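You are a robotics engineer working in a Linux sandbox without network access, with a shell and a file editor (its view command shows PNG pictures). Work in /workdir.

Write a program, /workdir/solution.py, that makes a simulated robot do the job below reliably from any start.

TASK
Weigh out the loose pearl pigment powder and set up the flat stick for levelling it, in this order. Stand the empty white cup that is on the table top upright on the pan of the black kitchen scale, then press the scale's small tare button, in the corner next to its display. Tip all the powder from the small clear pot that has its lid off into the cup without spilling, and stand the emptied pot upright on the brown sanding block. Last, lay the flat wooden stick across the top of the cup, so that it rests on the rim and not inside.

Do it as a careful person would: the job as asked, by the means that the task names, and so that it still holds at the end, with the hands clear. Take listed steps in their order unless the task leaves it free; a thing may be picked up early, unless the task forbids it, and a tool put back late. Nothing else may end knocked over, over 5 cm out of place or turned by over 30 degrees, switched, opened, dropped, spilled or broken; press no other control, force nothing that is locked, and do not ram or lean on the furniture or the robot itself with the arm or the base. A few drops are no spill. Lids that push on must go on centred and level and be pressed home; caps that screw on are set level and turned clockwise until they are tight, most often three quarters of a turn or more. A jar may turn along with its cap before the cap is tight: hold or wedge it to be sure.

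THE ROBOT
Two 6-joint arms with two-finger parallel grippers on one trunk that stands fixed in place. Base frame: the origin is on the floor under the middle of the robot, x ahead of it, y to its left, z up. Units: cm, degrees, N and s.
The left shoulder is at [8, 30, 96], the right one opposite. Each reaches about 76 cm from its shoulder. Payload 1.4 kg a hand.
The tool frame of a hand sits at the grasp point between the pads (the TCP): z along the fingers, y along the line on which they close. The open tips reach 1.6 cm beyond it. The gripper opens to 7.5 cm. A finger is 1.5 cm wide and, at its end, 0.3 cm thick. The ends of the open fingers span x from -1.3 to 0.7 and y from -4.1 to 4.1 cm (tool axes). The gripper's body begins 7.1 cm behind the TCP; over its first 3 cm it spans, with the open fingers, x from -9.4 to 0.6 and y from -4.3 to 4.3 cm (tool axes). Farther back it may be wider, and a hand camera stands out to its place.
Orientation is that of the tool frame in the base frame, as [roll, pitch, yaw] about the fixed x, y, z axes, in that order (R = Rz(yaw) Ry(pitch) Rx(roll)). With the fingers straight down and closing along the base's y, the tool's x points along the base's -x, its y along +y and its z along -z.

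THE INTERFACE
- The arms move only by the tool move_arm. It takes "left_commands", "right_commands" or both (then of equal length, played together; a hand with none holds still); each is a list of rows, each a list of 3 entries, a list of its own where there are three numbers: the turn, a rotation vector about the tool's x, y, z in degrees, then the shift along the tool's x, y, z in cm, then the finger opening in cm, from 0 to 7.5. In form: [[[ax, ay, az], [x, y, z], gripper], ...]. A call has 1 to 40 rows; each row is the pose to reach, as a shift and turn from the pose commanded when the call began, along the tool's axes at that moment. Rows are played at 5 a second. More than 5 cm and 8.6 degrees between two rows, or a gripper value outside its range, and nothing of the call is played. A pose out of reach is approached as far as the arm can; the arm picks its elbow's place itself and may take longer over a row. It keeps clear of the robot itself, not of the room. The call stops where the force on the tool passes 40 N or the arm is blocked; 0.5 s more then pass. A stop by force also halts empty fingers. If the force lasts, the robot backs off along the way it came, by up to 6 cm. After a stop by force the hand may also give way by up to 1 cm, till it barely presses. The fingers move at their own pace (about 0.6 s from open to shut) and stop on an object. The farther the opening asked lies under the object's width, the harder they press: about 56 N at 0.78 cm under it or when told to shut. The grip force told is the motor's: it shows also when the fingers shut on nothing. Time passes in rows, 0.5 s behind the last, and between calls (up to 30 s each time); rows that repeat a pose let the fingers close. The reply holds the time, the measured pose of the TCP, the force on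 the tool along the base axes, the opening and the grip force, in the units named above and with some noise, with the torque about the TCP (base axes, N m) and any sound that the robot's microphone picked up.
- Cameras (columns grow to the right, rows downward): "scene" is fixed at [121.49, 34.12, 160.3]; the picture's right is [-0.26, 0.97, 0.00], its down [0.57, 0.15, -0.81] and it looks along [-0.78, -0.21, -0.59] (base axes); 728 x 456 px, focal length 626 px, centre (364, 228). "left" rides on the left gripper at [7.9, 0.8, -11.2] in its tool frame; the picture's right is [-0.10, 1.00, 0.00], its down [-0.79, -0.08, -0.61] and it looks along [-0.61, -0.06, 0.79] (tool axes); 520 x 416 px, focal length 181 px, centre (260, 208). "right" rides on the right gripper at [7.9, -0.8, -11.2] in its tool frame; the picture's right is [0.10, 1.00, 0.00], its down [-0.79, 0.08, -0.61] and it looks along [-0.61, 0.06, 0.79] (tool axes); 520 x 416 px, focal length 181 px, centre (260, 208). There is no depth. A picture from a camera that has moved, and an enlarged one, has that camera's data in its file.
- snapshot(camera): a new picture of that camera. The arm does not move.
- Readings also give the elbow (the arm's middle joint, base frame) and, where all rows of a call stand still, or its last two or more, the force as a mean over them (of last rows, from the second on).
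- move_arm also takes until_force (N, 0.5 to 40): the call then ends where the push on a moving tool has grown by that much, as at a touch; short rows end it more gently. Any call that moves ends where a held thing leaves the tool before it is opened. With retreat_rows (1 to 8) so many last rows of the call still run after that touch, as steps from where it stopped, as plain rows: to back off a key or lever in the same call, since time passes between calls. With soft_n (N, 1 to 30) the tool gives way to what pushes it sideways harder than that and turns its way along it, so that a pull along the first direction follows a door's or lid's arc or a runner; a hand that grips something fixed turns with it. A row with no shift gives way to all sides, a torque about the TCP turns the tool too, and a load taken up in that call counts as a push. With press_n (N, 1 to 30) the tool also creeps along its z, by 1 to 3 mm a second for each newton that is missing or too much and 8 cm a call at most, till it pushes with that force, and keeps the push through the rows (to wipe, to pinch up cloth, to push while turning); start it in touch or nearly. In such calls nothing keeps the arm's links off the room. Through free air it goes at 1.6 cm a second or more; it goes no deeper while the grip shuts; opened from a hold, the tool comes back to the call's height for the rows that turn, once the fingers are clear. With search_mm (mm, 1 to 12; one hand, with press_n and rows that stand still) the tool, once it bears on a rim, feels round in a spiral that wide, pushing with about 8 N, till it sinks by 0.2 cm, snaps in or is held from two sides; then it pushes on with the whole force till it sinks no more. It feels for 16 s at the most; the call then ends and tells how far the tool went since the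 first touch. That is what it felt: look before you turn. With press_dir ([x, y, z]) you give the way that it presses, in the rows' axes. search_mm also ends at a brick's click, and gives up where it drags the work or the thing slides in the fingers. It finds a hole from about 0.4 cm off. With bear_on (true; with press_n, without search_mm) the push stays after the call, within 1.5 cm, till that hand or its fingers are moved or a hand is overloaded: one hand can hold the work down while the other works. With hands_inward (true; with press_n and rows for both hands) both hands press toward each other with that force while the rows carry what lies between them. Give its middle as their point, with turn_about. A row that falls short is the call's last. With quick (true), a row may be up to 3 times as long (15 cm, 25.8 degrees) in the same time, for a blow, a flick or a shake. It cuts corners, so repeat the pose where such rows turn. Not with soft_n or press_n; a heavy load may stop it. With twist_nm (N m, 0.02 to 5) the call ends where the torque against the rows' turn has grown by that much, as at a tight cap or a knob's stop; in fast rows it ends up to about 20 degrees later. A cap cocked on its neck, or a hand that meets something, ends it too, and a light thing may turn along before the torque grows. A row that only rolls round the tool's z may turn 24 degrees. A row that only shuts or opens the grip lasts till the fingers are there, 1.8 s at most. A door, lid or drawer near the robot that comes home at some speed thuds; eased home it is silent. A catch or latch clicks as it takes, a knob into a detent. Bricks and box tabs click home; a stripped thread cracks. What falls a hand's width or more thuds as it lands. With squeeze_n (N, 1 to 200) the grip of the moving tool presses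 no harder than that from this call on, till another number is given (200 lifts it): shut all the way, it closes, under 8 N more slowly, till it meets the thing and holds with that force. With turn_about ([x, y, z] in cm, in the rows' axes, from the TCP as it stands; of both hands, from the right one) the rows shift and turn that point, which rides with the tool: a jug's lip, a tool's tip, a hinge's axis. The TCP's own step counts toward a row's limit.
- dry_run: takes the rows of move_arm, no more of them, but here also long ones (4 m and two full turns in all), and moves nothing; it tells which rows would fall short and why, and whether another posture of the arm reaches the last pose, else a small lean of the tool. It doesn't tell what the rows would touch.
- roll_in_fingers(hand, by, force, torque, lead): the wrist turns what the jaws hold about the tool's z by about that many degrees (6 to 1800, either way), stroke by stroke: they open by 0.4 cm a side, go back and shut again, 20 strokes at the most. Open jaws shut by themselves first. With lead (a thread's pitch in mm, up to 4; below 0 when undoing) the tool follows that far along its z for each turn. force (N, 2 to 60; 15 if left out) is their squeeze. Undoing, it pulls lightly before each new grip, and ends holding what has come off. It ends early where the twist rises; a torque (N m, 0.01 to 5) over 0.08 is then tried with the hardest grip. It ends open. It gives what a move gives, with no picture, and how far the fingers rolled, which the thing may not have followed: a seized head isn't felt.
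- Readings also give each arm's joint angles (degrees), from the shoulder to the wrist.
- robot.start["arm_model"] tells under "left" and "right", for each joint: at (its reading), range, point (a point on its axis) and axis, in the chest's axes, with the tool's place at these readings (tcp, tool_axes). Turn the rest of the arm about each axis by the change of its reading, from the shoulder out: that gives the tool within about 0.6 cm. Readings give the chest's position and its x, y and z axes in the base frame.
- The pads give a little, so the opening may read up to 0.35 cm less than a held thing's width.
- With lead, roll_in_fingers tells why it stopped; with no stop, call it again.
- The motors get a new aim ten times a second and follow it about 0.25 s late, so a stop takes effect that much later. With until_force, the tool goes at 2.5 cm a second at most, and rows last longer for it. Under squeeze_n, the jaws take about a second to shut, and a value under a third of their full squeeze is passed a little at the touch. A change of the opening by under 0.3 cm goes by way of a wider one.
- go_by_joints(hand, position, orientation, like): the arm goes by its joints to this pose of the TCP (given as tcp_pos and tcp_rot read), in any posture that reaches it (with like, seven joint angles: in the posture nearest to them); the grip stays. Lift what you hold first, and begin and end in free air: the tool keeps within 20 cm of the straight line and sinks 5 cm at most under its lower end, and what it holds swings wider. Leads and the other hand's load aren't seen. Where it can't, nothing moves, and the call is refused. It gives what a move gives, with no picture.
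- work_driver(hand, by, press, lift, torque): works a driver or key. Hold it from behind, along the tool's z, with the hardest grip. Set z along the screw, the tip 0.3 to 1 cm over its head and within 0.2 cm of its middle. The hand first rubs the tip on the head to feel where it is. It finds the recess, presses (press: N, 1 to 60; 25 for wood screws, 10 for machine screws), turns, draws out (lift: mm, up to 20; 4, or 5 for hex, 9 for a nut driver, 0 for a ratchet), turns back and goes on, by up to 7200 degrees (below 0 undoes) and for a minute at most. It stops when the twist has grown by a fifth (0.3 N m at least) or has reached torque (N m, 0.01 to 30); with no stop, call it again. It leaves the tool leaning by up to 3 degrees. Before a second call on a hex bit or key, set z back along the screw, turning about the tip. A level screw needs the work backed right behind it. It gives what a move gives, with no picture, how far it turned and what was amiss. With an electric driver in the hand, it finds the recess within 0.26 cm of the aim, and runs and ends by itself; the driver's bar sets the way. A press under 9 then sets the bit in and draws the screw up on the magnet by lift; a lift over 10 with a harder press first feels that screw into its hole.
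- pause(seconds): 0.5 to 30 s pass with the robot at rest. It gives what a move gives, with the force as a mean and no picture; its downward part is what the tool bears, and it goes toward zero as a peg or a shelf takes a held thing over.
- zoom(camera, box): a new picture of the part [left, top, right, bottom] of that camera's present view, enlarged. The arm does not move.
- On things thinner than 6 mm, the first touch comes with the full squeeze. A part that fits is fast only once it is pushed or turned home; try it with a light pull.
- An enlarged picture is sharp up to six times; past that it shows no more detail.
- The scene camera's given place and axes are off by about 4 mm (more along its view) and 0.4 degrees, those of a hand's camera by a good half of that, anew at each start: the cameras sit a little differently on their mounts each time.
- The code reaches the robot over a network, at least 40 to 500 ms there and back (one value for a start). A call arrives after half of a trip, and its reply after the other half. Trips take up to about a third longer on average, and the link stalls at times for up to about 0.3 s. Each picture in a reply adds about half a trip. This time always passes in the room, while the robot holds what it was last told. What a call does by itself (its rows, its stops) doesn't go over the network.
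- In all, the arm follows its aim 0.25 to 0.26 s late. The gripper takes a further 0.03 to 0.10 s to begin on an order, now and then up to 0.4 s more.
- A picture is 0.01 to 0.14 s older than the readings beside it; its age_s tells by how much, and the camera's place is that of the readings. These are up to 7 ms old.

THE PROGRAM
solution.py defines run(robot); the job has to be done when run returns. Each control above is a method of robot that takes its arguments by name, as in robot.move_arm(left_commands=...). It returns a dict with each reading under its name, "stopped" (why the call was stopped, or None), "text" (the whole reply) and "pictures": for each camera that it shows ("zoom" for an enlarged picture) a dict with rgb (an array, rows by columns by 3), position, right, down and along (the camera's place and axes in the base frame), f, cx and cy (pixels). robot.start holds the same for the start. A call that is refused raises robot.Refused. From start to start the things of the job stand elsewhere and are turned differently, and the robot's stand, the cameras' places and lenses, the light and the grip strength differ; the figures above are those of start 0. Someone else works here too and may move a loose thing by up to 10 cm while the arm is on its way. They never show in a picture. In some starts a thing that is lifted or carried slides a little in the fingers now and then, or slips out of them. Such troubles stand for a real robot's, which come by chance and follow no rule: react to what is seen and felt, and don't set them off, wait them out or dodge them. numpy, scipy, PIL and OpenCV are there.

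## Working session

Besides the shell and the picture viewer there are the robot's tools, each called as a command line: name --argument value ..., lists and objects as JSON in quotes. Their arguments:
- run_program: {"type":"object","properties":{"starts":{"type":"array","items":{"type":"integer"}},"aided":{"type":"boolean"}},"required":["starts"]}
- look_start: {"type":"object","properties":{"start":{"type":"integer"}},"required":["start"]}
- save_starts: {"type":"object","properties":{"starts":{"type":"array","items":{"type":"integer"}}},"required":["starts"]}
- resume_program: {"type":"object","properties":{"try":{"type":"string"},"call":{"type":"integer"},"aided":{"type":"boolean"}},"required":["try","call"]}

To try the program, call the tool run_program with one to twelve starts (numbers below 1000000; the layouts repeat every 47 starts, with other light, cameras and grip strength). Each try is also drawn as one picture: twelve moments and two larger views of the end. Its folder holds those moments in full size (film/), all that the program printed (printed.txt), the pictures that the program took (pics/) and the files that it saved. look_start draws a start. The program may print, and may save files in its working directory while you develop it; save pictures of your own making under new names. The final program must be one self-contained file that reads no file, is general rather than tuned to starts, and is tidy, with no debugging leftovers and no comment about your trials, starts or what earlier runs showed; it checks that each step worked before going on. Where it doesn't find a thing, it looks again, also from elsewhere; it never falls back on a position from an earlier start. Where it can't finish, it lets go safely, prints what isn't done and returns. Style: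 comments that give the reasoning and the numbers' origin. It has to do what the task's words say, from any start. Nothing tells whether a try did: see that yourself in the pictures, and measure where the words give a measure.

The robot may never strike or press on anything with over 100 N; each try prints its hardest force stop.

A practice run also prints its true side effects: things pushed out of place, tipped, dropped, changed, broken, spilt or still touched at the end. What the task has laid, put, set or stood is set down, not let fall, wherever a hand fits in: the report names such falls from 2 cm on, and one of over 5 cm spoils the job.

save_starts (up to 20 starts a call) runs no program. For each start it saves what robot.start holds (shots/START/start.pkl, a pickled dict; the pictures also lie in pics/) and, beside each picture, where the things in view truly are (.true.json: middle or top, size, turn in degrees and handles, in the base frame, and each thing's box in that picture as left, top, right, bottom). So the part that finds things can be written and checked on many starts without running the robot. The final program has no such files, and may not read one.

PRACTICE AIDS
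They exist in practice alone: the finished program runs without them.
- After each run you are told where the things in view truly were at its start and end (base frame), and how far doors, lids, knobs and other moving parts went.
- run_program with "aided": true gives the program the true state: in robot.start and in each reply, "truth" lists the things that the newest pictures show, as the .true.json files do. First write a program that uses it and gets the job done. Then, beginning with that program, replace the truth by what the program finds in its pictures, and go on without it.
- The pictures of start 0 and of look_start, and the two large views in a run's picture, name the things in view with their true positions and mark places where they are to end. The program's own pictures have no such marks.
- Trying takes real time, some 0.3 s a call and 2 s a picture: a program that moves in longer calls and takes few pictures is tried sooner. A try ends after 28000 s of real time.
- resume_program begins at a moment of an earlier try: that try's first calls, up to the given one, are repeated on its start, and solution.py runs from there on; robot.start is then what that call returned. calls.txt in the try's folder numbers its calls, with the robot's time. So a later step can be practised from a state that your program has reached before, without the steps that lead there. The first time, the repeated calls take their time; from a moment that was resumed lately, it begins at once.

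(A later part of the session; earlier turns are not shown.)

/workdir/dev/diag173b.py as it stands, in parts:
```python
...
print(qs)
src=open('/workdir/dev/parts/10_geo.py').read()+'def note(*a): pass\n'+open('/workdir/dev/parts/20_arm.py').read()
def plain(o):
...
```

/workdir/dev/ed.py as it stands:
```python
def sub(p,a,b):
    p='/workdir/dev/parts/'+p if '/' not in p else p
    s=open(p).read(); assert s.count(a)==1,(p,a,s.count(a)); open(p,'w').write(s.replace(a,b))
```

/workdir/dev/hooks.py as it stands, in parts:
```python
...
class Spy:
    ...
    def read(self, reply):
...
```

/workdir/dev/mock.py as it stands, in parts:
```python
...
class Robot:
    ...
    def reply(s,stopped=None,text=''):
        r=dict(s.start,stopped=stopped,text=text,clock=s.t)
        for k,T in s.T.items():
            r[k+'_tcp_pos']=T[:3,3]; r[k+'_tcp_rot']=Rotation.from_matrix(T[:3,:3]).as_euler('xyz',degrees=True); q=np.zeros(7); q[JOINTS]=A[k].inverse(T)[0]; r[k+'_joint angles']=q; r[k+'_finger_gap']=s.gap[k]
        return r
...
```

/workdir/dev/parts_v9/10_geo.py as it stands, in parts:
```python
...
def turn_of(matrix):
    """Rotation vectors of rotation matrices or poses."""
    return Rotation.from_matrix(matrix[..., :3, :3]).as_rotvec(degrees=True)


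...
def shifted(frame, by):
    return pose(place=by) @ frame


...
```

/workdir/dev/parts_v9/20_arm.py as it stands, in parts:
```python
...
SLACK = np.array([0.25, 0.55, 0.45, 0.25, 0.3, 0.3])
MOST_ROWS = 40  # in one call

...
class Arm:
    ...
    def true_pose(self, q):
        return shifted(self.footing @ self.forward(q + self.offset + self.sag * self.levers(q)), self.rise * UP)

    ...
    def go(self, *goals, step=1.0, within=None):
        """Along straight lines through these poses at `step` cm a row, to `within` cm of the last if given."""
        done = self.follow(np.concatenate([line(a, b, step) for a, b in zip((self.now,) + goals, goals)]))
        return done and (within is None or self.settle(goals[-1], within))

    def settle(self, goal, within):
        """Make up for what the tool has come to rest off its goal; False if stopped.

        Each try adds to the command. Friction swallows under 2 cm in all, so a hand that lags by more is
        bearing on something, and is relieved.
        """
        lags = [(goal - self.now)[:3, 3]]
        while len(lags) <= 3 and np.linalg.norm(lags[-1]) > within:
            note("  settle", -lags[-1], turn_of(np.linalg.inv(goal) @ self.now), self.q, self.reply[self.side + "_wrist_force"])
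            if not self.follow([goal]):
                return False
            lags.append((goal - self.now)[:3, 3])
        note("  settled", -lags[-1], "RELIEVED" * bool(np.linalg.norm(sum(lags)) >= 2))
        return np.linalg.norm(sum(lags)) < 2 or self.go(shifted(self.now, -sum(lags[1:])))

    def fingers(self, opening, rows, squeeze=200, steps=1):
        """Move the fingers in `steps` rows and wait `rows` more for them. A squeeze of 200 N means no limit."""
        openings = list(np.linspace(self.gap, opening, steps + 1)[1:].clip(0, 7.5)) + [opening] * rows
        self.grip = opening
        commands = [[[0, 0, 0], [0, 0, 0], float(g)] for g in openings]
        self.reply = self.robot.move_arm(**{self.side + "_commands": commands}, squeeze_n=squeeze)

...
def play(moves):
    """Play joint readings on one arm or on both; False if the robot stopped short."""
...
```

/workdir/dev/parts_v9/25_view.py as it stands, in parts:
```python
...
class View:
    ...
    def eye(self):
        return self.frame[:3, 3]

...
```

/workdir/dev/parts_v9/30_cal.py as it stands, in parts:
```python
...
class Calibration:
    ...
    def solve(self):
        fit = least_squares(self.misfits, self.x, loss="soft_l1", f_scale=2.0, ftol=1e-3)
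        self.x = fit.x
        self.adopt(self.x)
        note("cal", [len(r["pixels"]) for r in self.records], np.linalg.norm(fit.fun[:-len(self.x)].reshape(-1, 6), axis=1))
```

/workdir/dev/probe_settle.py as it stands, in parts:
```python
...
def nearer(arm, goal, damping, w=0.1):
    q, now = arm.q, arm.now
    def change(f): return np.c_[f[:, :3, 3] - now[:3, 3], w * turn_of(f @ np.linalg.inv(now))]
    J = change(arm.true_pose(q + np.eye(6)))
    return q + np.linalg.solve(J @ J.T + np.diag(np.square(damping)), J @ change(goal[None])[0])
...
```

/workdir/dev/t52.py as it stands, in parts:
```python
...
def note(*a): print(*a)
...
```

```bash
cd /workdir; cat dev/parts/40_plan.py
```

```text
# ---------------------------------------------------------------------------------------------------- planning
# Plans are ranked by a cost, in which 1 is a small drawback, 10 a near miss and infinity a refusal.


def clearance(points, radii, things, weight=1.0):
    """The least distance, for each set of balls, to the things and the bench."""
    least = np.minimum(points[..., 2] - BENCH, FAR - points[..., 0])
    for thing in things:
        least = np.minimum(least, thing.distance(points))
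    return ((least - radii) * weight).min(-1)


def cost_of(arm, ways, gap, things, want=2.0, need=0.4):
    """The cost of each way (..., m, 4, 4) of the tool, by its room in the reach and to the things.

    The calibrated hand is good to about 0.4 cm, so that much room is needed; room beyond `want` is no gain.
    The fingertips have to go near things and are placed by sight, so they get by with under half of it.
    """
    flat = ways.reshape(-1, 4, 4)
    ease, clear = arm.ease(flat), np.full(len(flat), -9.0)
    if (ease > 0).any():
        points, radii = arm.balls(flat[ease > 0], gap)
        clear[ease > 0] = clearance(points, radii, things, weight=np.where(radii < 0.5, 2.2, 1))
    ease, clear = (a.reshape(ways.shape[:-2]).min(-1) for a in (ease, clear))
    cost = 3 * np.clip(1 - ease, 0, 1) ** 2 + 10 * np.clip((want - clear) / (want - need), 0, 1) ** 2
    return np.where((ease > 0.1) & (clear > need), cost, np.inf)


def cheapest(plans, complaint):
    """The best of these (cost, ...) without its cost."""
    plans = [plan for plan in plans if np.isfinite(plan[0])]
    if not plans:
        raise Trouble(complaint)
    best = min(plans, key=lambda plan: plan[0])
    note("plan", best[0], best[1].side, "of", len(plans))
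    return best[1:]


def thinned(arm, joints):
    """Drop the joint steps that move the tool by under 1.5 cm, as each would take a row's time."""
    frames, keep, last = arm.forward(joints), [], arm.forward(arm.q)
    for k, frame in enumerate(frames):
        if len(line(last, frame, 1.5)) > 1 or k == len(frames) - 1:
            keep.append(k)
            last = frame
    return joints[keep]


def route(arm, goal, things):
    """Joint readings that take the empty hand to a pose: directly if that is clear, else by two waypoints.

    A moving arm trails and cuts corners, so it keeps 3.5 cm off things, except where it begins or ends nearer.
    """
    start, end = arm.q, arm.readings_for(goal)
    random = np.random.default_rng(0)
    thirds, t = np.linspace(start, end, 4), np.linspace(0, 1, 13)[1:, None]
    ends = clearance(*arm.balls(arm.true_pose(np.array([start, end])), arm.grip), things)
    options = []
    for spread in (0, 8, 16, 30):  # degrees by which the waypoints may stray
        keys = np.repeat(thirds[None], 120 if spread else 1, 0)
        vias = (keys[:, 1:3] + spread * random.normal(size=(len(keys), 2, 6))).clip(arm.low + 4, arm.high - 4)
        vias[..., 2] = vias[..., 2].clip(min(50, start[2], end[2]))  # no needless stretching of the elbow
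        keys[:, 1:3] = vias
        ways = (keys[:, :-1, None] + t * np.diff(keys, axis=1)[:, :, None]).reshape(len(keys), -1, 6)
        frames = arm.true_pose(ways.reshape(-1, 6))
        clear = clearance(*arm.balls(frames, arm.grip), things).reshape(len(keys), -1)
        apart = cdist(frames[:, :3, 3], [arm.now[:3, 3], goal[:3, 3]])
        wanted = (ends + 0.15 * apart).min(1).clip(max=3.5).reshape(len(keys), -1)
        lack = (wanted - clear).clip(0).max(1)
        cost = 100 * lack + np.linalg.norm(np.diff(keys, axis=1), axis=2).sum(1) / 3
        options += zip(cost, lack, clear.min(1), ways)
        _, lack, least, way = min(options, key=lambda option: option[0])
        if lack < 0.3:
            break
    note("route", arm.side, np.array([lack, least]), ends)
    if least < min(0.8, ends.min() - 0.2):
        raise Trouble("there is no clear way for the %s arm" % arm.side)
    # Ease into the end and wait there, so that the arm is still for the picture that follows.
    return np.vstack([thinned(arm, way[:-2]), way[-3] + np.outer([0.4, 0.7, 0.9, 1, 1, 1], way[-1] - way[-3])])


class Grip:
    """One manner of holding a thing, in its variants.

    `ways` are tool poses in the thing's frame, from the hold back to a stand-off; `cost` ranks them. `opening`
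    is that of the approach, and `held` the span of finger gaps that mean the thing is between the pads. Squeezes
    of 20 and 25 N hold a few grams very firmly and spare the thin plastic.
    """

    def __init__(self, use):
        back = np.array([0, 1.5, 3, 4.5])[:, None]
        if use == "cup":
            # At 8.8 cm it is wider than the hand opens, so its wall is pinched just under the rim, with the
            # fingers rolled to the wall's slope. A steep hand is best, but only a flat one reaches far. The
            # fingertip's square corner dips in so far that the rim cuts it in a chord of 4.2 cm, centred on the
            # pinch, as a longer chord tilts the cup. But it dips 1.4 cm at least, since a stretched arm's height
            # is 0.5 cm in doubt, and it goes no more than 0.8 cm past the cup's middle, or 0 if reach is short.
            side, pitch, past = grid([-1, 1], np.arange(30, 83, 2.5), [0.8, 0]).T
            axes = about(0, -side * 6) @ pointing(0 * pitch, pitch)
            ahead, deep, _ = 2.1 * heading(180 - 2 * pitch).T
            corner = np.c_[np.minimum(ahead, past), side * 3.95, 9.5 - deep.clip(1.4)]
            holds, away = pose(axes, corner - axes @ (0.7, 0, 1.6)), back * (-0.4, 0, 1)
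            self.cost, self.opening, self.squeeze, self.held = pitch / 4 - 3 * past, 3.0, 20, (0.1, 1.8)
        elif use == "pour":
            # Level and low on the pot: a roll of the wrist then tips it, and the fingers are far from its mouth.
            pitch = np.array([90.0, 82, 75])
            holds = pose(pointing(0 * pitch, pitch), (-0.4, 0, 1.8))
            away = np.array([(0, 0, 0), (-2, 0, 0.5), (-4, 0, 1.5), (-6, 0, 3)])
            self.cost, self.opening, self.squeeze, self.held = 0 * pitch, 7.5, 25, (4.3, 6.0)
        elif use == "pot":
            # Slanting, since the camera under a level hand would hit the bench beside the low block.
            pitch = np.arange(30, 66, 2.5)
            holds, away = pose(pointing(0 * pitch, pitch), (-0.5, 0, 2.3)), back * (-0.7, 0, 1)
            self.cost, self.opening, self.squeeze, self.held = abs(pitch - 50) / 10, 7.5, 25, (4.3, 6.0)
        elif use == "pot on its side":
            # Across the body of a fallen pot, from any slant that lets the hand stand it up afterwards.
            pitch = np.arange(-60, 111, 10.0)
            axes = pointing(0 * pitch, pitch)
            holds, away = pose(axes, 2.0 * UP - 0.3 * axes[:, :, 2]), -1.2 * back * axes[:, None, :, 2]
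            self.cost, self.opening, self.squeeze, self.held = abs(pitch - 60) / 60, 7.0, 25, (4.3, 6.0)
        elif use == "pot by its rim":
            # For a pot that stands too close to something for the open hand: the fingertips pinch its neck.
            side, pitch = grid([-1, 1], np.arange(20, 66, 5)).T
            axes = pointing(0 * pitch, pitch)
            holds = pose(axes, np.outer(side, (0, 2.35, 0)) + (0.2, 0, 3.2) - axes @ (0.7, 0, 1.6))
            away = back * (-0.4, 0, 1)
            self.cost, self.opening, self.squeeze, self.held = pitch / 10, 2.0, 20, (0.05, 1.2)
        else:
            # The stick, by its flats, near an end: that stands out over the tin, and later over the cup's rim.
            # It is too thin to show in the finger gap, so only the pictures tell whether it is held.
            yaw, roll = grid(np.arange(-90, 91, 15), [-90, 90]).T
            holds = pose(pointing(yaw, 90 + 0 * yaw, roll), (-8.3, 0, 0.3))
            away = np.array([0, -1.5, -3.5, -5.5])[:, None] * heading(yaw)[:, None] + np.outer([0, 0, 0.3, 2], UP)
            self.cost, self.opening, self.squeeze, self.held = abs(yaw) / 90, 3.0, 20, (-1, 0.6)
        self.ways = shifted(holds[:, None], away)

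    def holds(self, gap):
        return self.held[0] < gap < self.held[1]


def level_under(thing, things):
    """The height of the bench, or of what stands on it, below a thing."""
    return max([BENCH] + [t.top[2] for t in things if t.distance(thing.foot * (1, 1, 0) + t.top[2] * UP) < 1])


def drawn_in(arm, frame):
    """The pose, moved towards the arm's base if it is within 1.2 cm of the full stretch, where a hand hardly rises."""
    return shifted(frame, -max(0, 1.2 - arm.true_angles(frame)[1]) * heading(bearing(frame[:3, 3] - arm.base)))


def plan_carry(arm, thing, grip, hold, goal, things):
    """(Cost, tool poses) that lift a held thing and swing it round the arm's base to above `goal`.

    A low way is preferred, so long as the thing keeps 1.3 cm off the others even if it sags 2.2 cm in the grip.
    """
    plans = [(np.inf, None)]
    a, b, gap = thing.frame @ hold, goal @ hold, np.mean(grip.held)
    need = min(0.4, clearance(*arm.balls(a, gap), things) - 0.2)  # a hand in a tight spot must be let out of it
    n = int(np.linalg.norm((b - a)[:3, 3]) / 1.5 + np.linalg.norm(turn_of(np.linalg.inv(a) @ b)) / 6) + 2
    for rise in (1.8, 3.5, 5.5, 8, 11, 15):
        level = max(level_under(thing, things), goal[2, 3]) + rise
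        tops = [drawn_in(arm, shifted(a, (level - thing.foot[2]) * UP)), shifted(b, (level - goal[2, 3]) * UP)]
        swings = [bearing(top[:3, 3] - arm.base) for top in tops]
        if thing.lies:  # it is righted on the way up
            tops[0][:3, :3] = about(2, swings[0] - swings[1]) @ b[:3, :3]
        unswung = [pose(about(2, -swing)) @ shifted(top, -arm.base) for top, swing in zip(tops, swings)]
        over = pose(about(2, np.linspace(*swings, n + 1)[1:]), arm.base) @ blend(*unswung, n)
        way = np.concatenate([line(a, tops[0]), over, line(tops[1], shifted(b, 1.5 * UP))])
        cost = cost_of(arm, way[None], gap, things, need=need)[0]
        if np.isfinite(cost):
            clear, sagged = (clearance(apply(poses @ np.linalg.inv(hold), thing.solid(1.5)), 0, things)
                             for poses in (way, shifted(over, -2.2 * UP)))
            wanted = np.minimum(1.3, 0.4 * cdist(way[:, :3, 3], [a[:3, 3], b[:3, 3]]).min(1))
            cost += rise / 2 + 20 * (wanted - clear).clip(0).max() + 3 * max(0, 1.3 - sagged.min())
            plans.append((cost if clear.min() > -0.2 else np.inf, np.concatenate([line(a, tops[0]), over])))
    return min(plans, key=lambda plan: plan[0])


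def plan_put(arm, thing, grip, way, spot, things):
    """(Cost, carry, tool poses from the release back) to stand a held thing on a spot, turned as suits the arm."""
    turns = np.arange(-180, 180, 10)
    goals = pose(about(2, thing.yaw + turns), spot)
    puts = goals[:, None] @ way
    costs = cost_of(arm, puts, grip.opening, things) + abs(turns) / 90
    plans = [(np.inf, None, None)]
    for k in np.argsort(costs)[:min(4, np.isfinite(costs).sum())]:
        cost, carry = plan_carry(arm, thing, grip, way[0], goals[k], things)
        plans.append((costs[k] + cost, carry, puts[k]))
    return min(plans, key=lambda plan: plan[0])


def plan_take(arms, thing, uses, things, then):
    """(Arm, the thing as turned for the grip, grip, way) for the first of these uses that works.

    `then` gives the cost of what is to follow. The nearer arm and a hand that points away from it are preferred.
    """
    frames = thing.frame @ pose(about(2, np.arange(-180, 180, 10 if thing.kind in ROUND else 180)))
    plans = []
    for grip in map(Grip, uses):
        picks = frames[:, None, None] @ grip.ways
        for arm in arms:
            reach = thing.foot - arm.base
            costs = cost_of(arm, picks, grip.opening, things) + grip.cost + np.linalg.norm(reach) / 15
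            costs += abs(wrap(bearing(picks[..., 0, :3, 2]) - bearing(reach))) / 90
            for j, way in enumerate(grip.ways):
                i = costs[:, j].argmin()
                if np.isfinite(costs[i, j]):
                    turned = Thing(thing.kind, frames[i])
                    plans.append((costs[i, j] + then(arm, turned, grip, way), arm, turned, grip, way))
        if any(np.isfinite(plan[0]) for plan in plans):
            break
    return cheapest(plans, "no arm can both take the %s and bring it where it is to go" % thing.kind)


def plan_press(arms, button, things):
    """(Arm, tool poses from the touch upward) that set the shut fingertips steeply on the button."""
    plans = []
    for arm in arms:
        aside, pitch = grid(np.arange(-90, 91, 10), np.arange(0, 46, 5)).T
        axes = pointing(bearing(button - arm.base) + aside, pitch)
        touches = pose(axes, button - axes @ (0.2, 0, 1.6))
        ways = shifted(touches[:, None], np.outer([0, 1, 2.5, 4], UP))
        cost = cost_of(arm, ways, 0.0, things, want=1.7, need=1.0) + abs(pitch - 10) / 10 + abs(aside) / 60
        plans.append((cost.min(), arm, ways[cost.argmin()]))
    return cheapest(plans, "no arm can reach the tare button")
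```

```bash
cd /workdir; grep -l RELIEVED runs/*/log.txt; python3 - <<'E'
import sys
sys.path.insert(0,'/workdir/dev')
from ed import sub
s=open('dev/parts/20_arm.py').read()
a=s.index('    def settle(self, goal, within):'); b=s.index('    def fingers(self')
new='''    def nearer(self, goal):
        """Joint readings that all but reach a pose close by, with little work for the shoulder and the elbow.

        Near full stretch the exact ones bend the elbow far for a few millimetres, and the hand lands a centimetre
        off. So this is a damped least-squares step, in which a degree of the tool's turn counts as a millimetre.
        """
        q, now = self.q, self.now
        frames = np.concatenate([self.true_pose(q + np.eye(6)), [goal]])
        changes = np.c_[frames[:, :3, 3] - now[:3, 3], 0.1 * turn_of(frames @ np.linalg.inv(now))]
        slopes, lag = changes[:6], changes[6]
        return q + np.linalg.solve(slopes @ slopes.T + np.diag(DAMPING ** 2), slopes @ lag)

    def settle(self, goal, within):
        """Make up for what the tool has come to rest off its goal; True if it is then `within` and 3 mm of it.

        Each try adds to the command. Friction swallows under 2 cm in all, so a hand that has hardly sunk after
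        so much is bearing on something, and is relieved.
        """
        lags = [(goal - self.now)[:3, 3]]
        while len(lags) <= 4 and np.linalg.norm(lags[-1]) > within:
            note("  settle", -lags[-1], turn_of(np.linalg.inv(goal) @ self.now), self.q, self.reply[self.side + "_wrist_force"])
            if not play({self: np.linspace(self.q, self.nearer(goal), 6)[1:]}):
                return False
            lags.append((goal - self.now)[:3, 3])
            if sum(lags)[2] < -2 and lags[-1][2] < min(-within, 0.7 * lags[0][2]):
                note("  settled", -lags[-1], "RELIEVED")
                self.go(shifted(self.now, -sum(lags[1:])))
                break
        note("  settled", -lags[-1])
        return np.linalg.norm((goal - self.now)[:3, 3]) < within + 0.3

'''
s=s[:a]+new+s[b:]
s=s.replace('''MOST_ROWS = 40''','''DAMPING = np.array([0.05, 0.2, 0.2, 0.05, 0.03, 0.03])  # cm of error that is rather left than a joint moved 1 degree
MOST_ROWS = 40''')
open('dev/parts/20_arm.py','w').write(s)
E
grep -n "within=" dev/parts/*.py; sh dev/build.sh
```

```text
runs/029_start71/log.txt
runs/031_start93/log.txt
runs/033_start70/log.txt
runs/034_start143/log.txt
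runs/060_start89/log.txt
dev/parts/20_arm.py:165:    def go(self, *goals, step=1.0, within=None):
dev/parts/90_job.py:27:def cup_on_pan(cup, scale, within=3.0):
dev/parts/90_job.py:185:                arm.go(self.things[name].frame @ way[0], step=0.5, within=0.2)
dev/parts/90_job.py:292:        arm.go(goal, step=0.35, within=0.3)
dev/parts/90_job.py:403:            arm.go(way[1], step=0.8, within=0.2)
```

run_program --starts '[48,70,89,88,93,84]' --aided true

```text
start 48: the program ran to its end; ended at 489 s after 171 calls; force stops 0; side effects: none; picture: runs/062_start48/film.png
truly, at the start (base frame, cm): mixing cup middle [72.7, 1.8, 94.7], turned -8.0 degrees; kitchen scale pan top [52.8, -12.2, 91.8], turned -90.0 degrees; kitchen scale tare button middle [42.4, -17.7, 91.9], slid to -0.0 (shut 0.0, open 0.2); pearl pigment pot middle [56.2, -28.6, 104.0], turned 143.0 degrees; sanding block middle [51.2, -42.4, 91.5], turned -138.0 degrees; stir stick middle [48.0, 12.8, 101.9], turned -105.0 degrees; lid middle [42.0, -29.2, 90.5], turned -90.0 degrees; gloss paint tin middle [55.0, -29.2, 95.9], turned -90.0 degrees; gloss paint tin middle [48.0, 12.8, 95.9], turned -90.0 degrees; kitchen scale middle [51.0, -12.2, 90.9], turned -90.0 degrees; glove drawer middle [56.4, -10.5, 76.5], slid to 0.0 (shut 0.0, open 38.0); clamp drawer middle [56.5, 50.2, 76.5], slid to 0.0 (shut 0.0, open 38.0); mixing drawer middle [56.5, -61.8, 76.5], slid to 0.0 (shut 0.0, open 38.0)
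truly, at the end (base frame, cm): mixing cup middle [52.3, -12.2, 96.5], turned -1.0 degrees; kitchen scale pan top [52.8, -12.2, 91.8], turned -90.0 degrees; kitchen scale tare button middle [42.4, -17.7, 91.9], slid to -0.0 (shut 0.0, open 0.2); pearl pigment pot middle [51.0, -42.5, 95.2], turned 174.0 degrees; sanding block middle [51.2, -42.4, 91.5], turned -138.0 degrees; stir stick middle [52.4, -12.4, 101.4], turned -105.0 degrees; lid middle [42.0, -29.2, 90.5], turned -90.0 degrees
truly, parts that move: kitchen scale tare button slides from 0 (shut) to 2 (open) mm: -0 at the start, -0 to 2 on the way, -0 at the end; glove drawer slides from 0 (shut) to 380 (open) mm: 0 at the start, 0 to 0 on the way, 0 at the end; clamp drawer slides from 0 (shut) to 380 (open) mm: 0 at the start, 0 to 0 on the way, 0 at the end; mixing drawer slides from 0 (shut) to 380 (open) mm: 0 at the start, 0 to 0 on the way, 0 at the end
Done: the powder is in the tared cup, the pot is on the block and the stick lies across the rim.

start 70: the program ran to its end; ended at 449 s after 182 calls; force stops 0; side effects: none; picture: runs/062_start70/film.png
truly, at the start (base frame, cm): mixing cup middle [77.0, 16.9, 94.7], turned -96.0 degrees; kitchen scale pan top [57.8, 4.7, 91.8], turned -90.0 degrees; kitchen scale tare button middle [47.4, -0.8, 91.9], slid to -0.0 (shut 0.0, open 0.2); pearl pigment pot middle [61.5, -12.0, 104.0], turned -97.0 degrees; sanding block middle [62.1, -26.9, 91.5], turned 110.0 degrees; stir stick middle [53.0, 29.7, 101.9], turned -105.0 degrees; gloss paint tin middle [53.0, 29.7, 95.9], turned -90.0 degrees; lid middle [47.0, -12.3, 90.5], turned -90.0 degrees; gloss paint tin middle [60.0, -12.3, 95.9], turned -90.0 degrees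; kitchen scale middle [56.0, 4.7, 90.9], turned -90.0 degrees; mixing drawer middle [61.5, -46.8, 76.5], slid to 0.0 (shut 0.0, open 38.0); glove drawer middle [61.4, 4.5, 76.5], slid to 0.0 (shut 0.0, open 38.0)
truly, at the end (base frame, cm): mixing cup middle [57.5, 4.6, 96.5], turned -85.0 degrees; kitchen scale pan top [57.8, 4.7, 91.8], turned -90.0 degrees; kitchen scale tare button middle [47.4, -0.8, 91.9], slid to -0.0 (shut 0.0, open 0.2); pearl pigment pot middle [62.4, -26.7, 95.2], turned -65.0 degrees; sanding block middle [62.1, -26.9, 91.5], turned 110.0 degrees; stir stick middle [56.9, 4.4, 101.4], turned -105.0 degrees
truly, parts that move: kitchen scale tare button slides from 0 (shut) to 2 (open) mm: -0 at the start, -0 to 1.6 on the way, -0 at the end; mixing drawer slides from 0 (shut) to 380 (open) mm: 0 at the start, 0 to 0 on the way, 0 at the end; glove drawer slides from 0 (shut) to 380 (open) mm: 0 at the start, 0 to 0 on the way, 0 at the end
Done: the powder is in the tared cup, the pot is on the block and the stick lies across the rim.

start 89: the program ran to its end; ended at 444 s after 183 calls; force stops 0; side effects: none; picture: runs/062_start89/film.png
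truly, at the start (base frame, cm): mixing cup middle [74.6, 9.6, 94.7], turned -27.0 degrees; kitchen scale pan top [57.8, 2.8, 91.8], turned -90.0 degrees; kitchen scale tare button middle [47.4, -2.7, 91.9], slid to -0.0 (shut 0.0, open 0.2); pearl pigment pot middle [59.0, -15.9, 104.0], turned -86.0 degrees; sanding block middle [49.1, -30.4, 91.5], turned 131.0 degrees; stir stick middle [53.0, 27.8, 101.9], turned -105.0 degrees; lid middle [47.0, -14.2, 90.5], turned -90.0 degrees; gloss paint tin middle [53.0, 27.8, 95.9], turned -90.0 degrees; mixing drawer middle [61.5, -36.8, 76.5], slid to 0.0 (shut 0.0, open 38.0); gloss paint tin middle [60.0, -14.2, 95.9], turned -90.0 degrees; glove drawer middle [61.4, 14.5, 76.5], slid to 0.0 (shut 0.0, open 38.0); kitchen scale middle [56.0, 2.8, 90.9], turned -90.0 degrees
truly, at the end (base frame, cm): mixing cup middle [57.3, 3.1, 96.5], turned -33.0 degrees; kitchen scale pan top [57.8, 2.8, 91.8], turned -90.0 degrees; kitchen scale tare button middle [47.4, -2.7, 91.9], slid to -0.0 (shut 0.0, open 0.2); pearl pigment pot middle [49.1, -30.2, 95.2], turned -112.0 degrees; sanding block middle [49.1, -30.4, 91.5], turned 131.0 degrees; stir stick middle [57.2, 2.9, 101.4], turned -105.0 degrees
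truly, parts that move: kitchen scale tare button slides from 0 (shut) to 2 (open) mm: -0 at the start, -0 to 2 on the way, -0 at the end; mixing drawer slides from 0 (shut) to 380 (open) mm: 0 at the start, 0 to 0 on the way, 0 at the end; glove drawer slides from 0 (shut) to 380 (open) mm: 0 at the start, 0 to 0 on the way, 0 at the end; heat gun fan turns from 0 (shut) to 360 (open) degrees: 0 at the start, 0 to 0 on the way, 0 at the end
Done: the powder is in the tared cup, the pot is on the block and the stick lies across the rim.

start 88: the program ran to its end; ended at 431 s after 169 calls; force stops 0; side effects: none; picture: runs/062_start88/film.png
truly, at the start (base frame, cm): mixing cup middle [74.8, 4.6, 94.7], turned -25.0 degrees; kitchen scale pan top [57.8, -4.4, 91.8], turned -90.0 degrees; kitchen scale tare button middle [47.4, -9.9, 91.9], slid to -0.0 (shut 0.0, open 0.2); pearl pigment pot middle [61.1, -21.7, 104.0], turned 8.0 degrees; sanding block middle [49.3, -39.2, 91.5], turned 94.0 degrees; stir stick middle [53.0, 20.6, 101.9], turned -105.0 degrees; lid middle [47.0, -21.4, 90.5], turned -90.0 degrees; gloss paint tin middle [53.0, 20.6, 95.9], turned -90.0 degrees; gloss paint tin middle [60.0, -21.4, 95.9], turned -90.0 degrees; glove drawer middle [61.4, -15.5, 76.5], slid to 0.0 (shut 0.0, open 38.0); kitchen scale middle [56.0, -4.4, 90.9], turned -90.0 degrees; clamp drawer middle [61.5, 45.2, 76.5], slid to 0.0 (shut 0.0, open 38.0)
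truly, at the end (base frame, cm): mixing cup middle [57.5, -4.0, 96.5], turned -9.0 degrees; kitchen scale pan top [57.8, -4.4, 91.8], turned -90.0 degrees; kitchen scale tare button middle [47.4, -9.9, 91.9], slid to -0.0 (shut 0.0, open 0.2); pearl pigment pot middle [49.2, -39.3, 95.2], turned -24.0 degrees; sanding block middle [49.3, -39.2, 91.5], turned 94.0 degrees; stir stick middle [57.6, -4.8, 101.4], turned -105.0 degrees
truly, parts that move: kitchen scale tare button slides from 0 (shut) to 2 (open) mm: -0 at the start, -0 to 2 on the way, -0 at the end; glove drawer slides from 0 (shut) to 380 (open) mm: 0 at the start, 0 to 0 on the way, 0 at the end; clamp drawer slides from 0 (shut) to 380 (open) mm: 0 at the start, 0 to 0 on the way, 0 at the end; mixing drawer slides from 0 (shut) to 380 (open) mm: 0 at the start, 0 to 0 on the way, 0 at the end; cam clamp lever turns from 0 (shut) to 90 (open) degrees: 0 at the start, 0 to 0 on the way, 0 at the end
Done: the powder is in the tared cup, the pot is on the block and the stick lies across the rim.

start 93: the program ran to its end; ended at 413 s after 171 calls; force stops 0; side effects: none; picture: runs/062_start93/film.png
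truly, at the start (base frame, cm): mixing cup middle [72.8, -0.3, 94.7], turned -131.0 degrees; kitchen scale pan top [52.8, -12.5, 91.8], turned -90.0 degrees; kitchen scale tare button middle [42.4, -18.0, 91.9], slid to -0.0 (shut 0.0, open 0.2); pearl pigment pot middle [53.8, -28.4, 104.0], turned 116.0 degrees; sanding block middle [43.8, -50.6, 91.5], turned -50.0 degrees; stir stick middle [48.0, 12.5, 101.9], turned -105.0 degrees; lid middle [42.0, -29.5, 90.5], turned -90.0 degrees; gloss paint tin middle [55.0, -29.5, 95.9], turned -90.0 degrees; gloss paint tin middle [48.0, 12.5, 95.9], turned -90.0 degrees; kitchen scale middle [51.0, -12.5, 90.9], turned -90.0 degrees; glove drawer middle [56.4, -5.5, 76.5], slid to 0.0 (shut 0.0, open 38.0); clamp drawer middle [56.5, 55.2, 76.5], slid to 0.0 (shut 0.0, open 38.0); mixing drawer middle [56.5, -56.8, 76.5], slid to 0.0 (shut 0.0, open 38.0)
truly, at the end (base frame, cm): mixing cup middle [52.9, -12.2, 96.5], turned -117.0 degrees; kitchen scale pan top [52.8, -12.5, 91.8], turned -90.0 degrees; kitchen scale tare button middle [42.4, -18.0, 91.9], slid to -0.0 (shut 0.0, open 0.2); pearl pigment pot middle [43.8, -50.9, 95.2], turned 147.0 degrees; sanding block middle [43.8, -50.6, 91.5], turned -50.0 degrees; stir stick middle [53.1, -12.5, 101.4], turned -106.0 degrees
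truly, parts that move: kitchen scale tare button slides from 0 (shut) to 2 (open) mm: -0 at the start, -0 to 2 on the way, -0 at the end; glove drawer slides from 0 (shut) to 380 (open) mm: 0 at the start, 0 to 0 on the way, 0 at the end; clamp drawer slides from 0 (shut) to 380 (open) mm: 0 at the start, 0 to 0 on the way, 0 at the end; mixing drawer slides from 0 (shut) to 380 (open) mm: 0 at the start, 0 to 0 on the way, 0 at the end; heat gun fan turns from 0 (shut) to 360 (open) degrees: 0 at the start, 0 to 0 on the way, 0 at the end
Done: the powder is in the tared cup, the pot is on the block and the stick lies across the rim.

start 84: the program ran to its end; ended at 444 s after 175 calls; force stops 0; side effects: none; picture: runs/062_start84/film.png
truly, at the start (base frame, cm): mixing cup middle [76.6, 12.6, 94.7], turned -4.0 degrees; kitchen scale pan top [57.8, 2.2, 91.8], turned -90.0 degrees; kitchen scale tare button middle [47.4, -3.3, 91.9], slid to -0.0 (shut 0.0, open 0.2); pearl pigment pot middle [57.9, -13.7, 104.0], turned 4.0 degrees; sanding block middle [61.9, -31.8, 91.5], turned 125.0 degrees; stir stick middle [53.0, 27.2, 101.9], turned -105.0 degrees; lid middle [47.0, -14.8, 90.5], turned -90.0 degrees; gloss paint tin middle [53.0, 27.2, 95.9], turned -90.0 degrees; gloss paint tin middle [60.0, -14.8, 95.9], turned -90.0 degrees; glove drawer middle [61.4, -15.5, 76.5], slid to 0.0 (shut 0.0, open 38.0); clamp drawer middle [61.5, 45.2, 76.5], slid to 0.0 (shut 0.0, open 38.0); kitchen scale middle [56.0, 2.2, 90.9], turned -90.0 degrees
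truly, at the end (base frame, cm): mixing cup middle [57.7, 2.2, 96.5], turned 0.0 degrees; kitchen scale pan top [57.8, 2.2, 91.8], turned -90.0 degrees; kitchen scale tare button middle [47.4, -3.3, 91.9], slid to -0.0 (shut 0.0, open 0.2); pearl pigment pot middle [61.7, -32.0, 95.2], turned -35.0 degrees; sanding block middle [61.9, -31.8, 91.5], turned 125.0 degrees; stir stick middle [58.0, 1.9, 101.4], turned -105.0 degrees
truly, parts that move: kitchen scale tare button slides from 0 (shut) to 2 (open) mm: -0 at the start, -0 to 1.6 on the way, -0 at the end; glove drawer slides from 0 (shut) to 380 (open) mm: 0 at the start, 0 to 0 on the way, 0 at the end; clamp drawer slides from 0 (shut) to 380 (open) mm: 0 at the start, 0 to 0 on the way, 0 at the end
Done: the powder is in the tared cup, the pot is on the block and the stick lies across the rim.
```

```bash
cd /workdir; for d in runs/062_*; do echo == $d; grep -E "settle|gap|HINDER|LOST|release|stopped|pressed" $d/log.txt | awk '{ if ($0 ~ /settle /) {sub(/\] \[.*/,"]"); print} else print}' | cut -c1-90 | tr '\n' ';' | sed 's/  */ /g' ; echo; done
```

```text
== runs/062_start48
 settle [ 0.14 -0.12 0.82]; settle [ 0.05 -0. -0.44]; settle [-0.01 0.01 -0.27]; settle [ 0.06 0. -0.29]; settled [-0.03 -0.02 -0.22]; settled [ 0.03 0.13 -0.22];gap 0.56;release False 0;release False 0; settle [-0.01 -0.14 1.21]; settle [-0.08 0.11 -0.61]; settled [ 0.06 0.06 -0.2 ]; settled [-0.13 -0.13 -0.09]; settle [-0.08 -0. -0.39]; settle [-0.14 -0.04 -0.26]; settled [0.07 0.07 0.1 ];pressed [0.07 0.03 0.19] True; settle [0.03 0.09 0.23]; settled [ 0.09 -0.04 -0.08]; settled [ 0.12 -0.02 -0.08];gap 5.26;release False 0;release False 0; settled [ 0.03 0.14 -0.35]; settled [ 0.13 -0.04 0.19]; settled [-0.08 -0. -0.15]; settled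 [-0.04 -0. -0.15];gap 5.33;release False 0;release False 0; settled [-0.09 0.14 -0.15]; settle [ 0.04 -0.09 0.32]; settled [0.06 0.09 0.11]; settled [0.05 0.04 0.03]; settled [-0. 0.01 0.03];gap 0.14;release False 0;release False 0; settled [-0.01 -0.11 -0.11]; settled [-0.04 0.04 -0.06];
== runs/062_start70
 settle [0.25 0.05 0.75]; settle [ 0.06 0.03 -0.22]; settle [-0. -0.09 -0.35]; settle [-0.04 -0.06 -0.47]; settled [-0.16 0.04 -0.44]; settle [ 0.28 -0. -0.66]; settle [ 0.15 -0.06 0.49]; settle [0.05 0.02 1.06]; settled [-0.04 -0.09 -0.13];gap 0.53;release False 0;release False 0; settle [-0.03 -0.03 0.48]; settled [-0.02 -0.08 0.1 ]; settled [-0.03 0.04 -0.11]; settle [ 0.17 -0.05 -0.55]; settled [-0.11 0.11 -0.02];pressed [-0.11 0.04 0.12] True; settled [ 0.05 0.04 -0.08]; settled [ 0.08 0.03 -0.08];gap 5.27;release False 0;release False 0; settled [-0. 0.01 0.1 ]; settled [0.05 0.01 0.2 ]; settled [-0.01 0.04 -0.02]; settle [-0.21 0.23 -0.24]; settled [ 0.28 -0.13 0.15];gap 5.07;release False 0;release False 0; settle [-0.09 0.2 0.37]; settled [-0.1 -0. 0.05]; settled [ 0.08 -0.08 0.12]; settled [-0.15 0.01 -0.02]; settled [-0.13 0.17 -0.02];gap 0.15;release False 0;release False 0; settled [ 0.02 -0.05 0.11]; settled [-0.12 0.2 -0.11];
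== runs/062_start84
 settle [-0.04 -0.1 -0.26]; settled [ 0.18 -0.06 -0.05]; settle [ 0.33 -0.19 0.17]; settled [ 0.21 -0.07 -0.01];gap 0.71;release False 0;release False 0; settled [0.03 0.05 0.24]; settle [ 0. -0.05 0.3 ]; settled [-0.04 0.05 -0.23]; settle [-0.24 -0.19 -0.6 ]; settled [0.06 0.02 0.05];pressed [ 0.03 0.06 -0.12] True; settled [-0.01 -0.02 0.15]; settle [ 0. -0.02 0.37]; settled [ 0.07 -0.07 0.05];gap 5.22;release False 0;release False 0; settled [ 0.01 0.02 -0.15]; settled [0.07 0.01 0.15]; settled [0.06 0.02 0.13]; settle [-0.02 0.13 0.35]; settled [-0.03 -0.13 -0.27];gap 5.36;release False 0;release False 0; settle [0.1 0.14 0.5 ]; settled [-0. 0.03 0.05]; settled [-0.02 -0.01 -0.01]; settled [0.02 0.03 0. ]; settled [-0.01 -0.02 0. ];gap 0.14;release False 0;release False 0; settled [ 0.04 -0.02 -0.04]; settled [-0.08 -0.04 -0.03];
== runs/062_start88
 settled [ 0.08 -0.08 -0.05]; settled [0.02 0.29 0.17];gap 0.61;release False 0;release False 0; settle [-0.08 0.02 0.85]; settle [-0.08 0.02 -0.41]; settled [ 0.05 0.09 -0.31]; settle [-0.06 -0.07 0.63]; settled [ 0. 0.06 -0.12]; settle [-0.06 -0.12 -0.38]; settled [0.01 0.09 0.04];pressed [ 0.04 0.05 -0.03] True; settle [ 0.12 -0.02 0.18]; settled [ 0.09 -0.02 0.16]; settled [ 0.09 -0.04 0.16];gap 5.34;release False 0;release False 0; settled [-0.04 0.03 0.18]; settle [-0.03 -0. 0.61]; settled [-0.02 0.17 -0.14]; settled [ 0.04 0.02 -0.05]; settled [ 0.09 0.17 -0.05];gap 5.27;release False 0;release False 0; settled [0.01 0.09 0.17]; settled [0.05 0.04 0.07]; settled [ 0.05 -0.14 -0.07]; settled [ 0.03 -0.14 -0.07];gap 0.14;release False 0;release False 0; settled [-0. 0.16 0.19]; settled [-0.01 -0.07 -0.13];
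== runs/062_start89
 settle [-0.01 0.12 0.36]; settle [ 0.21 -0.18 0.48]; settle [ 0.16 -0.01 0.32]; settled [-0.02 0.04 0. ]; settle [ 0.19 -0.28 -0.44]; settle [-0.37 -0.01 -1.9 ]; settle [0.01 0.12 0.66]; settle [-0.01 0.03 0.7 ]; settled [ 0.13 -0.12 -0.53];gap 0.82;release False 0;release False 0; settle [ 0.03 -0.07 0.63]; settled [-0.08 0.04 0.05]; settled [-0.05 -0.01 -0.23]; settle [-0.12 -0.11 -0.33]; settle [ 0.01 -0.06 -0.36]; settle [ 0.18 -0.03 0.25]; settle [-0.21 -0. 0.22]; settled [-0.13 -0.09 0.19];pressed [0.08 0.08 0.25] True; settled [-0.06 -0.01 0.08]; settled [-0.11 -0.01 -0.14];gap 5.1;release False 0;release False 0; settled [-0.01 0.03 -0.02]; settled [0.06 0. 0.09]; settle [-0.16 0.11 -0.44]; settle [0.32 0.04 0.03]; settled [-0.05 -0.02 -0.17]; settled [-0.24 0.11 -0.17];gap 5.21;release False 0;release False 0; settled [-0.01 0.13 -0.32]; settled [ 0.11 -0.11 0.05]; settled [-0.07 -0.04 -0.14]; settled [-0.07 -0.15 -0.14];gap 0.16;release False 0;release False 0; settled [-0.03 0.09 0.18]; settled [ 0.06 -0.04 -0.11];
== runs/062_start93
 settle [0.52 0.03 0.66]; settle [-0.1 0.13 -0.58]; settle [ 0.09 -0.11 -0.45]; settle [-0.11 -0.01 -0.34]; settled [ 0.16 -0.21 1.92]; settle [ 0.35 -0.45 2.14]; settle [-0.18 0.29 -0.72]; settle [-0.08 -0.06 -0.4 ]; settled [0.02 0.03 0.17];gap 0.45;release False 0;release False 0; settle [0.22 0.12 0.63]; settled [-0.08 0.09 0.1 ]; settled [ 0.04 -0.06 0.05]; settle [-0.36 -0.15 -0.49]; settle [-0.07 0.08 -0.31]; settled [0.12 0.05 0.06];pressed [-0.04 0.02 -0. ] True; settled [-0.03 -0.16 -0.06]; settled [-0.05 -0.09 0.16];gap 5.32;release False 0;release False 0; settled [ 0.01 0.13 -0.16]; settled [-0.09 -0.04 0.1 ]; settled [-0.01 -0.13 -0.05]; settled [-0.03 -0.11 -0.05];gap 5.3;release False 0;release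 False 0; settled [ 0.01 0.06 -0.14]; settled [-0.01 -0.16 0.07]; settled [ 0.07 -0.07 0.06]; settled [ 0.05 -0.13 0.06];gap 0.15;release False 0;release False 0; settled [-0.02 -0.03 -0.11]; settled [-0.02 -0.05 -0.01];
```

```bash
cd /workdir; for d in runs/062_start93 runs/062_start89 runs/062_start70; do echo == $d; grep -E "settle|gap|plan" $d/log.txt | head -13 | cut -c1-150; done; cat dev/t64.py; cat dev/hooks.py | head -60
```

```text
== runs/062_start93
plan 21.99209551774576 left of 27
  settle [0.52 0.03 0.66] [ 0.08 -1.38 -0.39] [22.87 62.54 32.24 11.35 99.37 12.87] [9.1, -3.8, 2.1]
  settle [-0.1   0.13 -0.58] [-0.67  1.43  0.19] [23.1 62.6 32.5 14.  99.8 12.9] [1.1, -0.8, 0.0]
  settle [ 0.09 -0.11 -0.45] [-0.28  0.4   0.12] [23.2 62.5 33.3 12.2 99.7 12.8] [-3.0, 1.7, -2.1]
  settle [-0.11 -0.01 -0.34] [-0.33  1.01  0.25] [23.17 62.2  33.11 13.31 99.6  12.77] [2.1, -1.3, -2.4]
  settled [ 0.16 -0.21  1.92]
  settle [ 0.35 -0.45  2.14] [ 0.38 -1.6  -0.32] [23.15 61.89 30.81 13.16 99.38 12.85] [2.6, -1.2, 0.9]
  settle [-0.18  0.29 -0.72] [-0.78  2.62  0.19] [22.8 61.9 33.7 14.7 99.4 13. ] [-14.0, 5.5, -2.8]
  settle [-0.08 -0.06 -0.4 ] [-0.44  1.71  0.1 ] [23.04 61.86 33.82 13.66 99.45 13.  ] [-1.4, 0.9, -0.1]
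  settled [0.02 0.03 0.17]
gap 0.45
  settle [0.22 0.12 0.63] [ 0.38 -0.39 -0.77] [ 48.92  33.44  71.89   9.8  132.15  30.02] [2.3, -3.6, 1.5]
  settled [-0.08  0.09  0.1 ]
== runs/062_start89
plan 22.926101544835063 left of 18
  settle [-0.01  0.12  0.36] [-0.3  -0.33  0.05] [13.22 66.83 30.26 12.04 92.08 10.98] [-12.4, 2.8, 0.9]
  settle [ 0.21 -0.18  0.48] [ 0.35 -1.18  0.03] [13.3 67.6 29.3 11.3 91.6 11. ] [2.6, -0.4, 1.7]
  settle [ 0.16 -0.01  0.32] [ 0.11 -0.81 -0.09] [13.2 67.4 29.7 11.5 91.7 11.1] [5.3, -1.1, 1.2]
  settled [-0.02  0.04  0.  ]
  settle [ 0.19 -0.28 -0.44] [ 0.03 -0.12 -0.07] [13.2 66.9 30.8 11.6 91.7 11.1] [-7.6, 1.8, -0.3]
  settle [-0.37 -0.01 -1.9 ] [-0.46  3.13 -0.03] [13.1 66.9 31.3 14.4 91.7 11.1] [-4.1, -0.1, -1.7]
  settle [0.01 0.12 0.66] [-0.21 -0.35  0.04] [12.94 65.54 31.15 12.41 91.7  10.92] [-12.9, 3.7, -3.1]
  settle [-0.01  0.03  0.7 ] [ 0.28 -0.49  0.14] [12.9 65.3 31.7 11.9 91.2 10.8] [-5.2, -0.1, 0.2]
  settled [ 0.13 -0.12 -0.53]
gap 0.82
  settle [ 0.03 -0.07  0.63] [-0.09 -0.27 -0.31] [ 25.21  28.46  81.15  10.38 101.34  19.33] [3.4, -2.0, 2.1]
  settled [-0.08  0.04  0.05]
== runs/062_start70
plan 23.066951881150054 left of 18
  settle [0.25 0.05 0.75] [-0.29 -0.95  0.1 ] [ 13.92  64.12  34.06   9.02  87.8  -11.08] [-0.4, 1.1, 1.3]
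  settle [ 0.06  0.03 -0.22] [-0.02  0.15 -0.26] [ 13.93  64.02  35.46   8.85  87.68 -10.81] [1.7, -0.6, 1.5]
  settle [-0.   -0.09 -0.35] [ 0.18  0.48 -0.24] [ 14.03  64.21  35.08   9.39  87.61 -10.84] [0.4, -0.1, -0.1]
  settle [-0.04 -0.06 -0.47] [0.14 0.54 0.07] [ 14.05  63.94  35.85   8.94  87.69 -11.15] [3.7, -0.3, -1.8]
  settled [-0.16  0.04 -0.44]
  settle [ 0.28 -0.   -0.66] [0.03 0.62 0.12] [ 14.01  63.18  37.19   8.42  87.77 -11.21] [-2.2, 1.2, -2.1]
  settle [ 0.15 -0.06  0.49] [0.03 0.28 0.12] [ 14.07  62.65  35.89   9.93  87.79 -11.17] [0.7, -0.2, -2.5]
  settle [0.05 0.02 1.06] [ 0.06  0.7  -0.05] [ 14.02  62.89  33.75  12.25  87.76 -11.05] [7.5, -2.3, 1.9]
  settled [-0.04 -0.09 -0.13]
gap 0.53
  settle [-0.03 -0.03  0.48] [-0.05 -0.08  0.15] [ 34.78  27.63  82.88   5.58 107.17  -5.35] [-0.3, -0.7, 2.5]
  settled [-0.02 -0.08  0.1 ]
__name__='x'
exec(open('/workdir/dev/load.py').read())
run,side,a,b=sys.argv[1],sys.argv[2],int(sys.argv[3]),int(sys.argv[4])
s=int(run.split('start')[1]); arms,_=world(s%47); arm=arms[side=='right']
f=open(f'/workdir/runs/{run}/rows.pkl','rb'); cmd=None
while True:
    try: n,name,k,r=pickle.load(f)
    except EOFError: break
    if side+'_tcp_pos' not in r: continue
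    if cmd is None: cmd=arm.forward(arm.q)
    arm.reply=r
    rows=k.get(side+'_commands')
    if rows: cmd=cmd@pose(turn(rows[-1][0]),rows[-1][1])
    if a<=n<=b: print(n,name[:4],len(rows or []),'t',r['clock'],'tcp',np.array(r[side+'_tcp_pos']),'q',arm.q[:4],'dcmd', np.array(rows[-1][1])@cmd[:3,:3].T if rows else '', 'cmd-q',(arm.inverse(cmd)[0]-arm.q)[:4])


import pickle, zlib, traceback, time
class Spy:
    KIND = {'mixing cup':'cup','pearl pigment pot':'pot','gloss paint tin':'tin','sanding block':'block','stir stick':'stick','kitchen scale':'scale','lid':'lid'}
    def __init__(self, robot):
        self.robot, self.start, self.truth, self.n, self.clock, self.Refused = robot, robot.start, {}, 0, 0, robot.Refused
        self.read(robot.start)
    def read(self, reply):
        self.clock = reply.get("clock", self.clock)
        if "heard" in reply["text"]: note("  ", reply["text"][reply["text"].index("heard"):][:80])
        for t in reply.get("truth") or []:
            k = self.KIND.get(t["name"])
            if not k or t["centre"][0] > 88: continue
            if k == "tin": k += "L" if t["centre"][1] > self.truth.get("scale", [[0, 10]])[0][1] else "R"
            new = (np.array(t["centre"]), t["foot_top_z"], t["yaw"], t["tilt"])
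            if k in self.truth and k[:3] != "tin" and (np.linalg.norm(new[0] - self.truth[k][0]) > 0.15 or abs(new[3] - self.truth[k][3]) > 1):
                note("    TRUTH", k, *new)
            self.truth[k] = new
    def __getattr__(self, name):
        def call(**k):
            self.n += 1
            r = getattr(self.robot, name)(**k); self.read(r)
            with open("rows.pkl", "ab") as f: pickle.dump((self.n, name, k, {a: b for a, b in r.items() if a != "pictures"}), f)
            return r
        return call
def hook():
    seek, in_hand, look = Eyes.seek, Eyes.in_hand, Eyes.look
    count = [0]
    def dump(self, what, name, views, args):
        count[0] += 1
        if what == "seek" and count[0] <= 16 and name != "pot": return count[0]
        spy = self.robot; t = self.things.get(name)
        V = [(v.rgb, v.frame, v.lens, np.float16(v.depth)) for v in views]
        open("look%03d.pkl" % count[0], "wb").write(zlib.compress(pickle.dumps((what, name, V, args, {n: (x.kind, x.frame) for n, x in self.things.items()}, spy.truth)), 1))
        return count[0]
    def err(self, name, t):
        T = self.robot.truth.get(name)
        return (t.foot + t.top) / 2 - T[0] if T and t else ""
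    def seek2(self, name, views, *a, **k):
        r = seek(self, name, views, *a, **k)
        note("     #%d call %d t=%.0f err" % (dump(self, "seek", name, views, a), self.robot.n, self.robot.clock), err(self, name, self.things.get(name)))
        return r
    def look2(self, name, views):
        old = self.things[name].frame
        r = look(self, name, views)
        note("     #%d call %d t=%.0f %s err" % (dump(self, "seek", name, views, (old[:3, 3], 12, old)), self.robot.n, self.robot.clock, r), err(self, name, self.things.get(name)))
        return r
    Eyes.look = look2
    def in_hand2(self, name, expected, tool, views):
        r = in_hand(self, name, expected, tool, views)
        note("     #%d call %d t=%.0f err" % (dump(self, "hand", name, views, (expected, r and r.frame, tool)), self.robot.n, self.robot.clock), err(self, name, r), "expected err", err(self, name, Thing(name, expected)))
        return r
    Eyes.seek, Eyes.in_hand = seek2, in_hand2
hook()
_run = run
def run(robot):
    try:
        _run(Spy(robot))
    except Exception:
```

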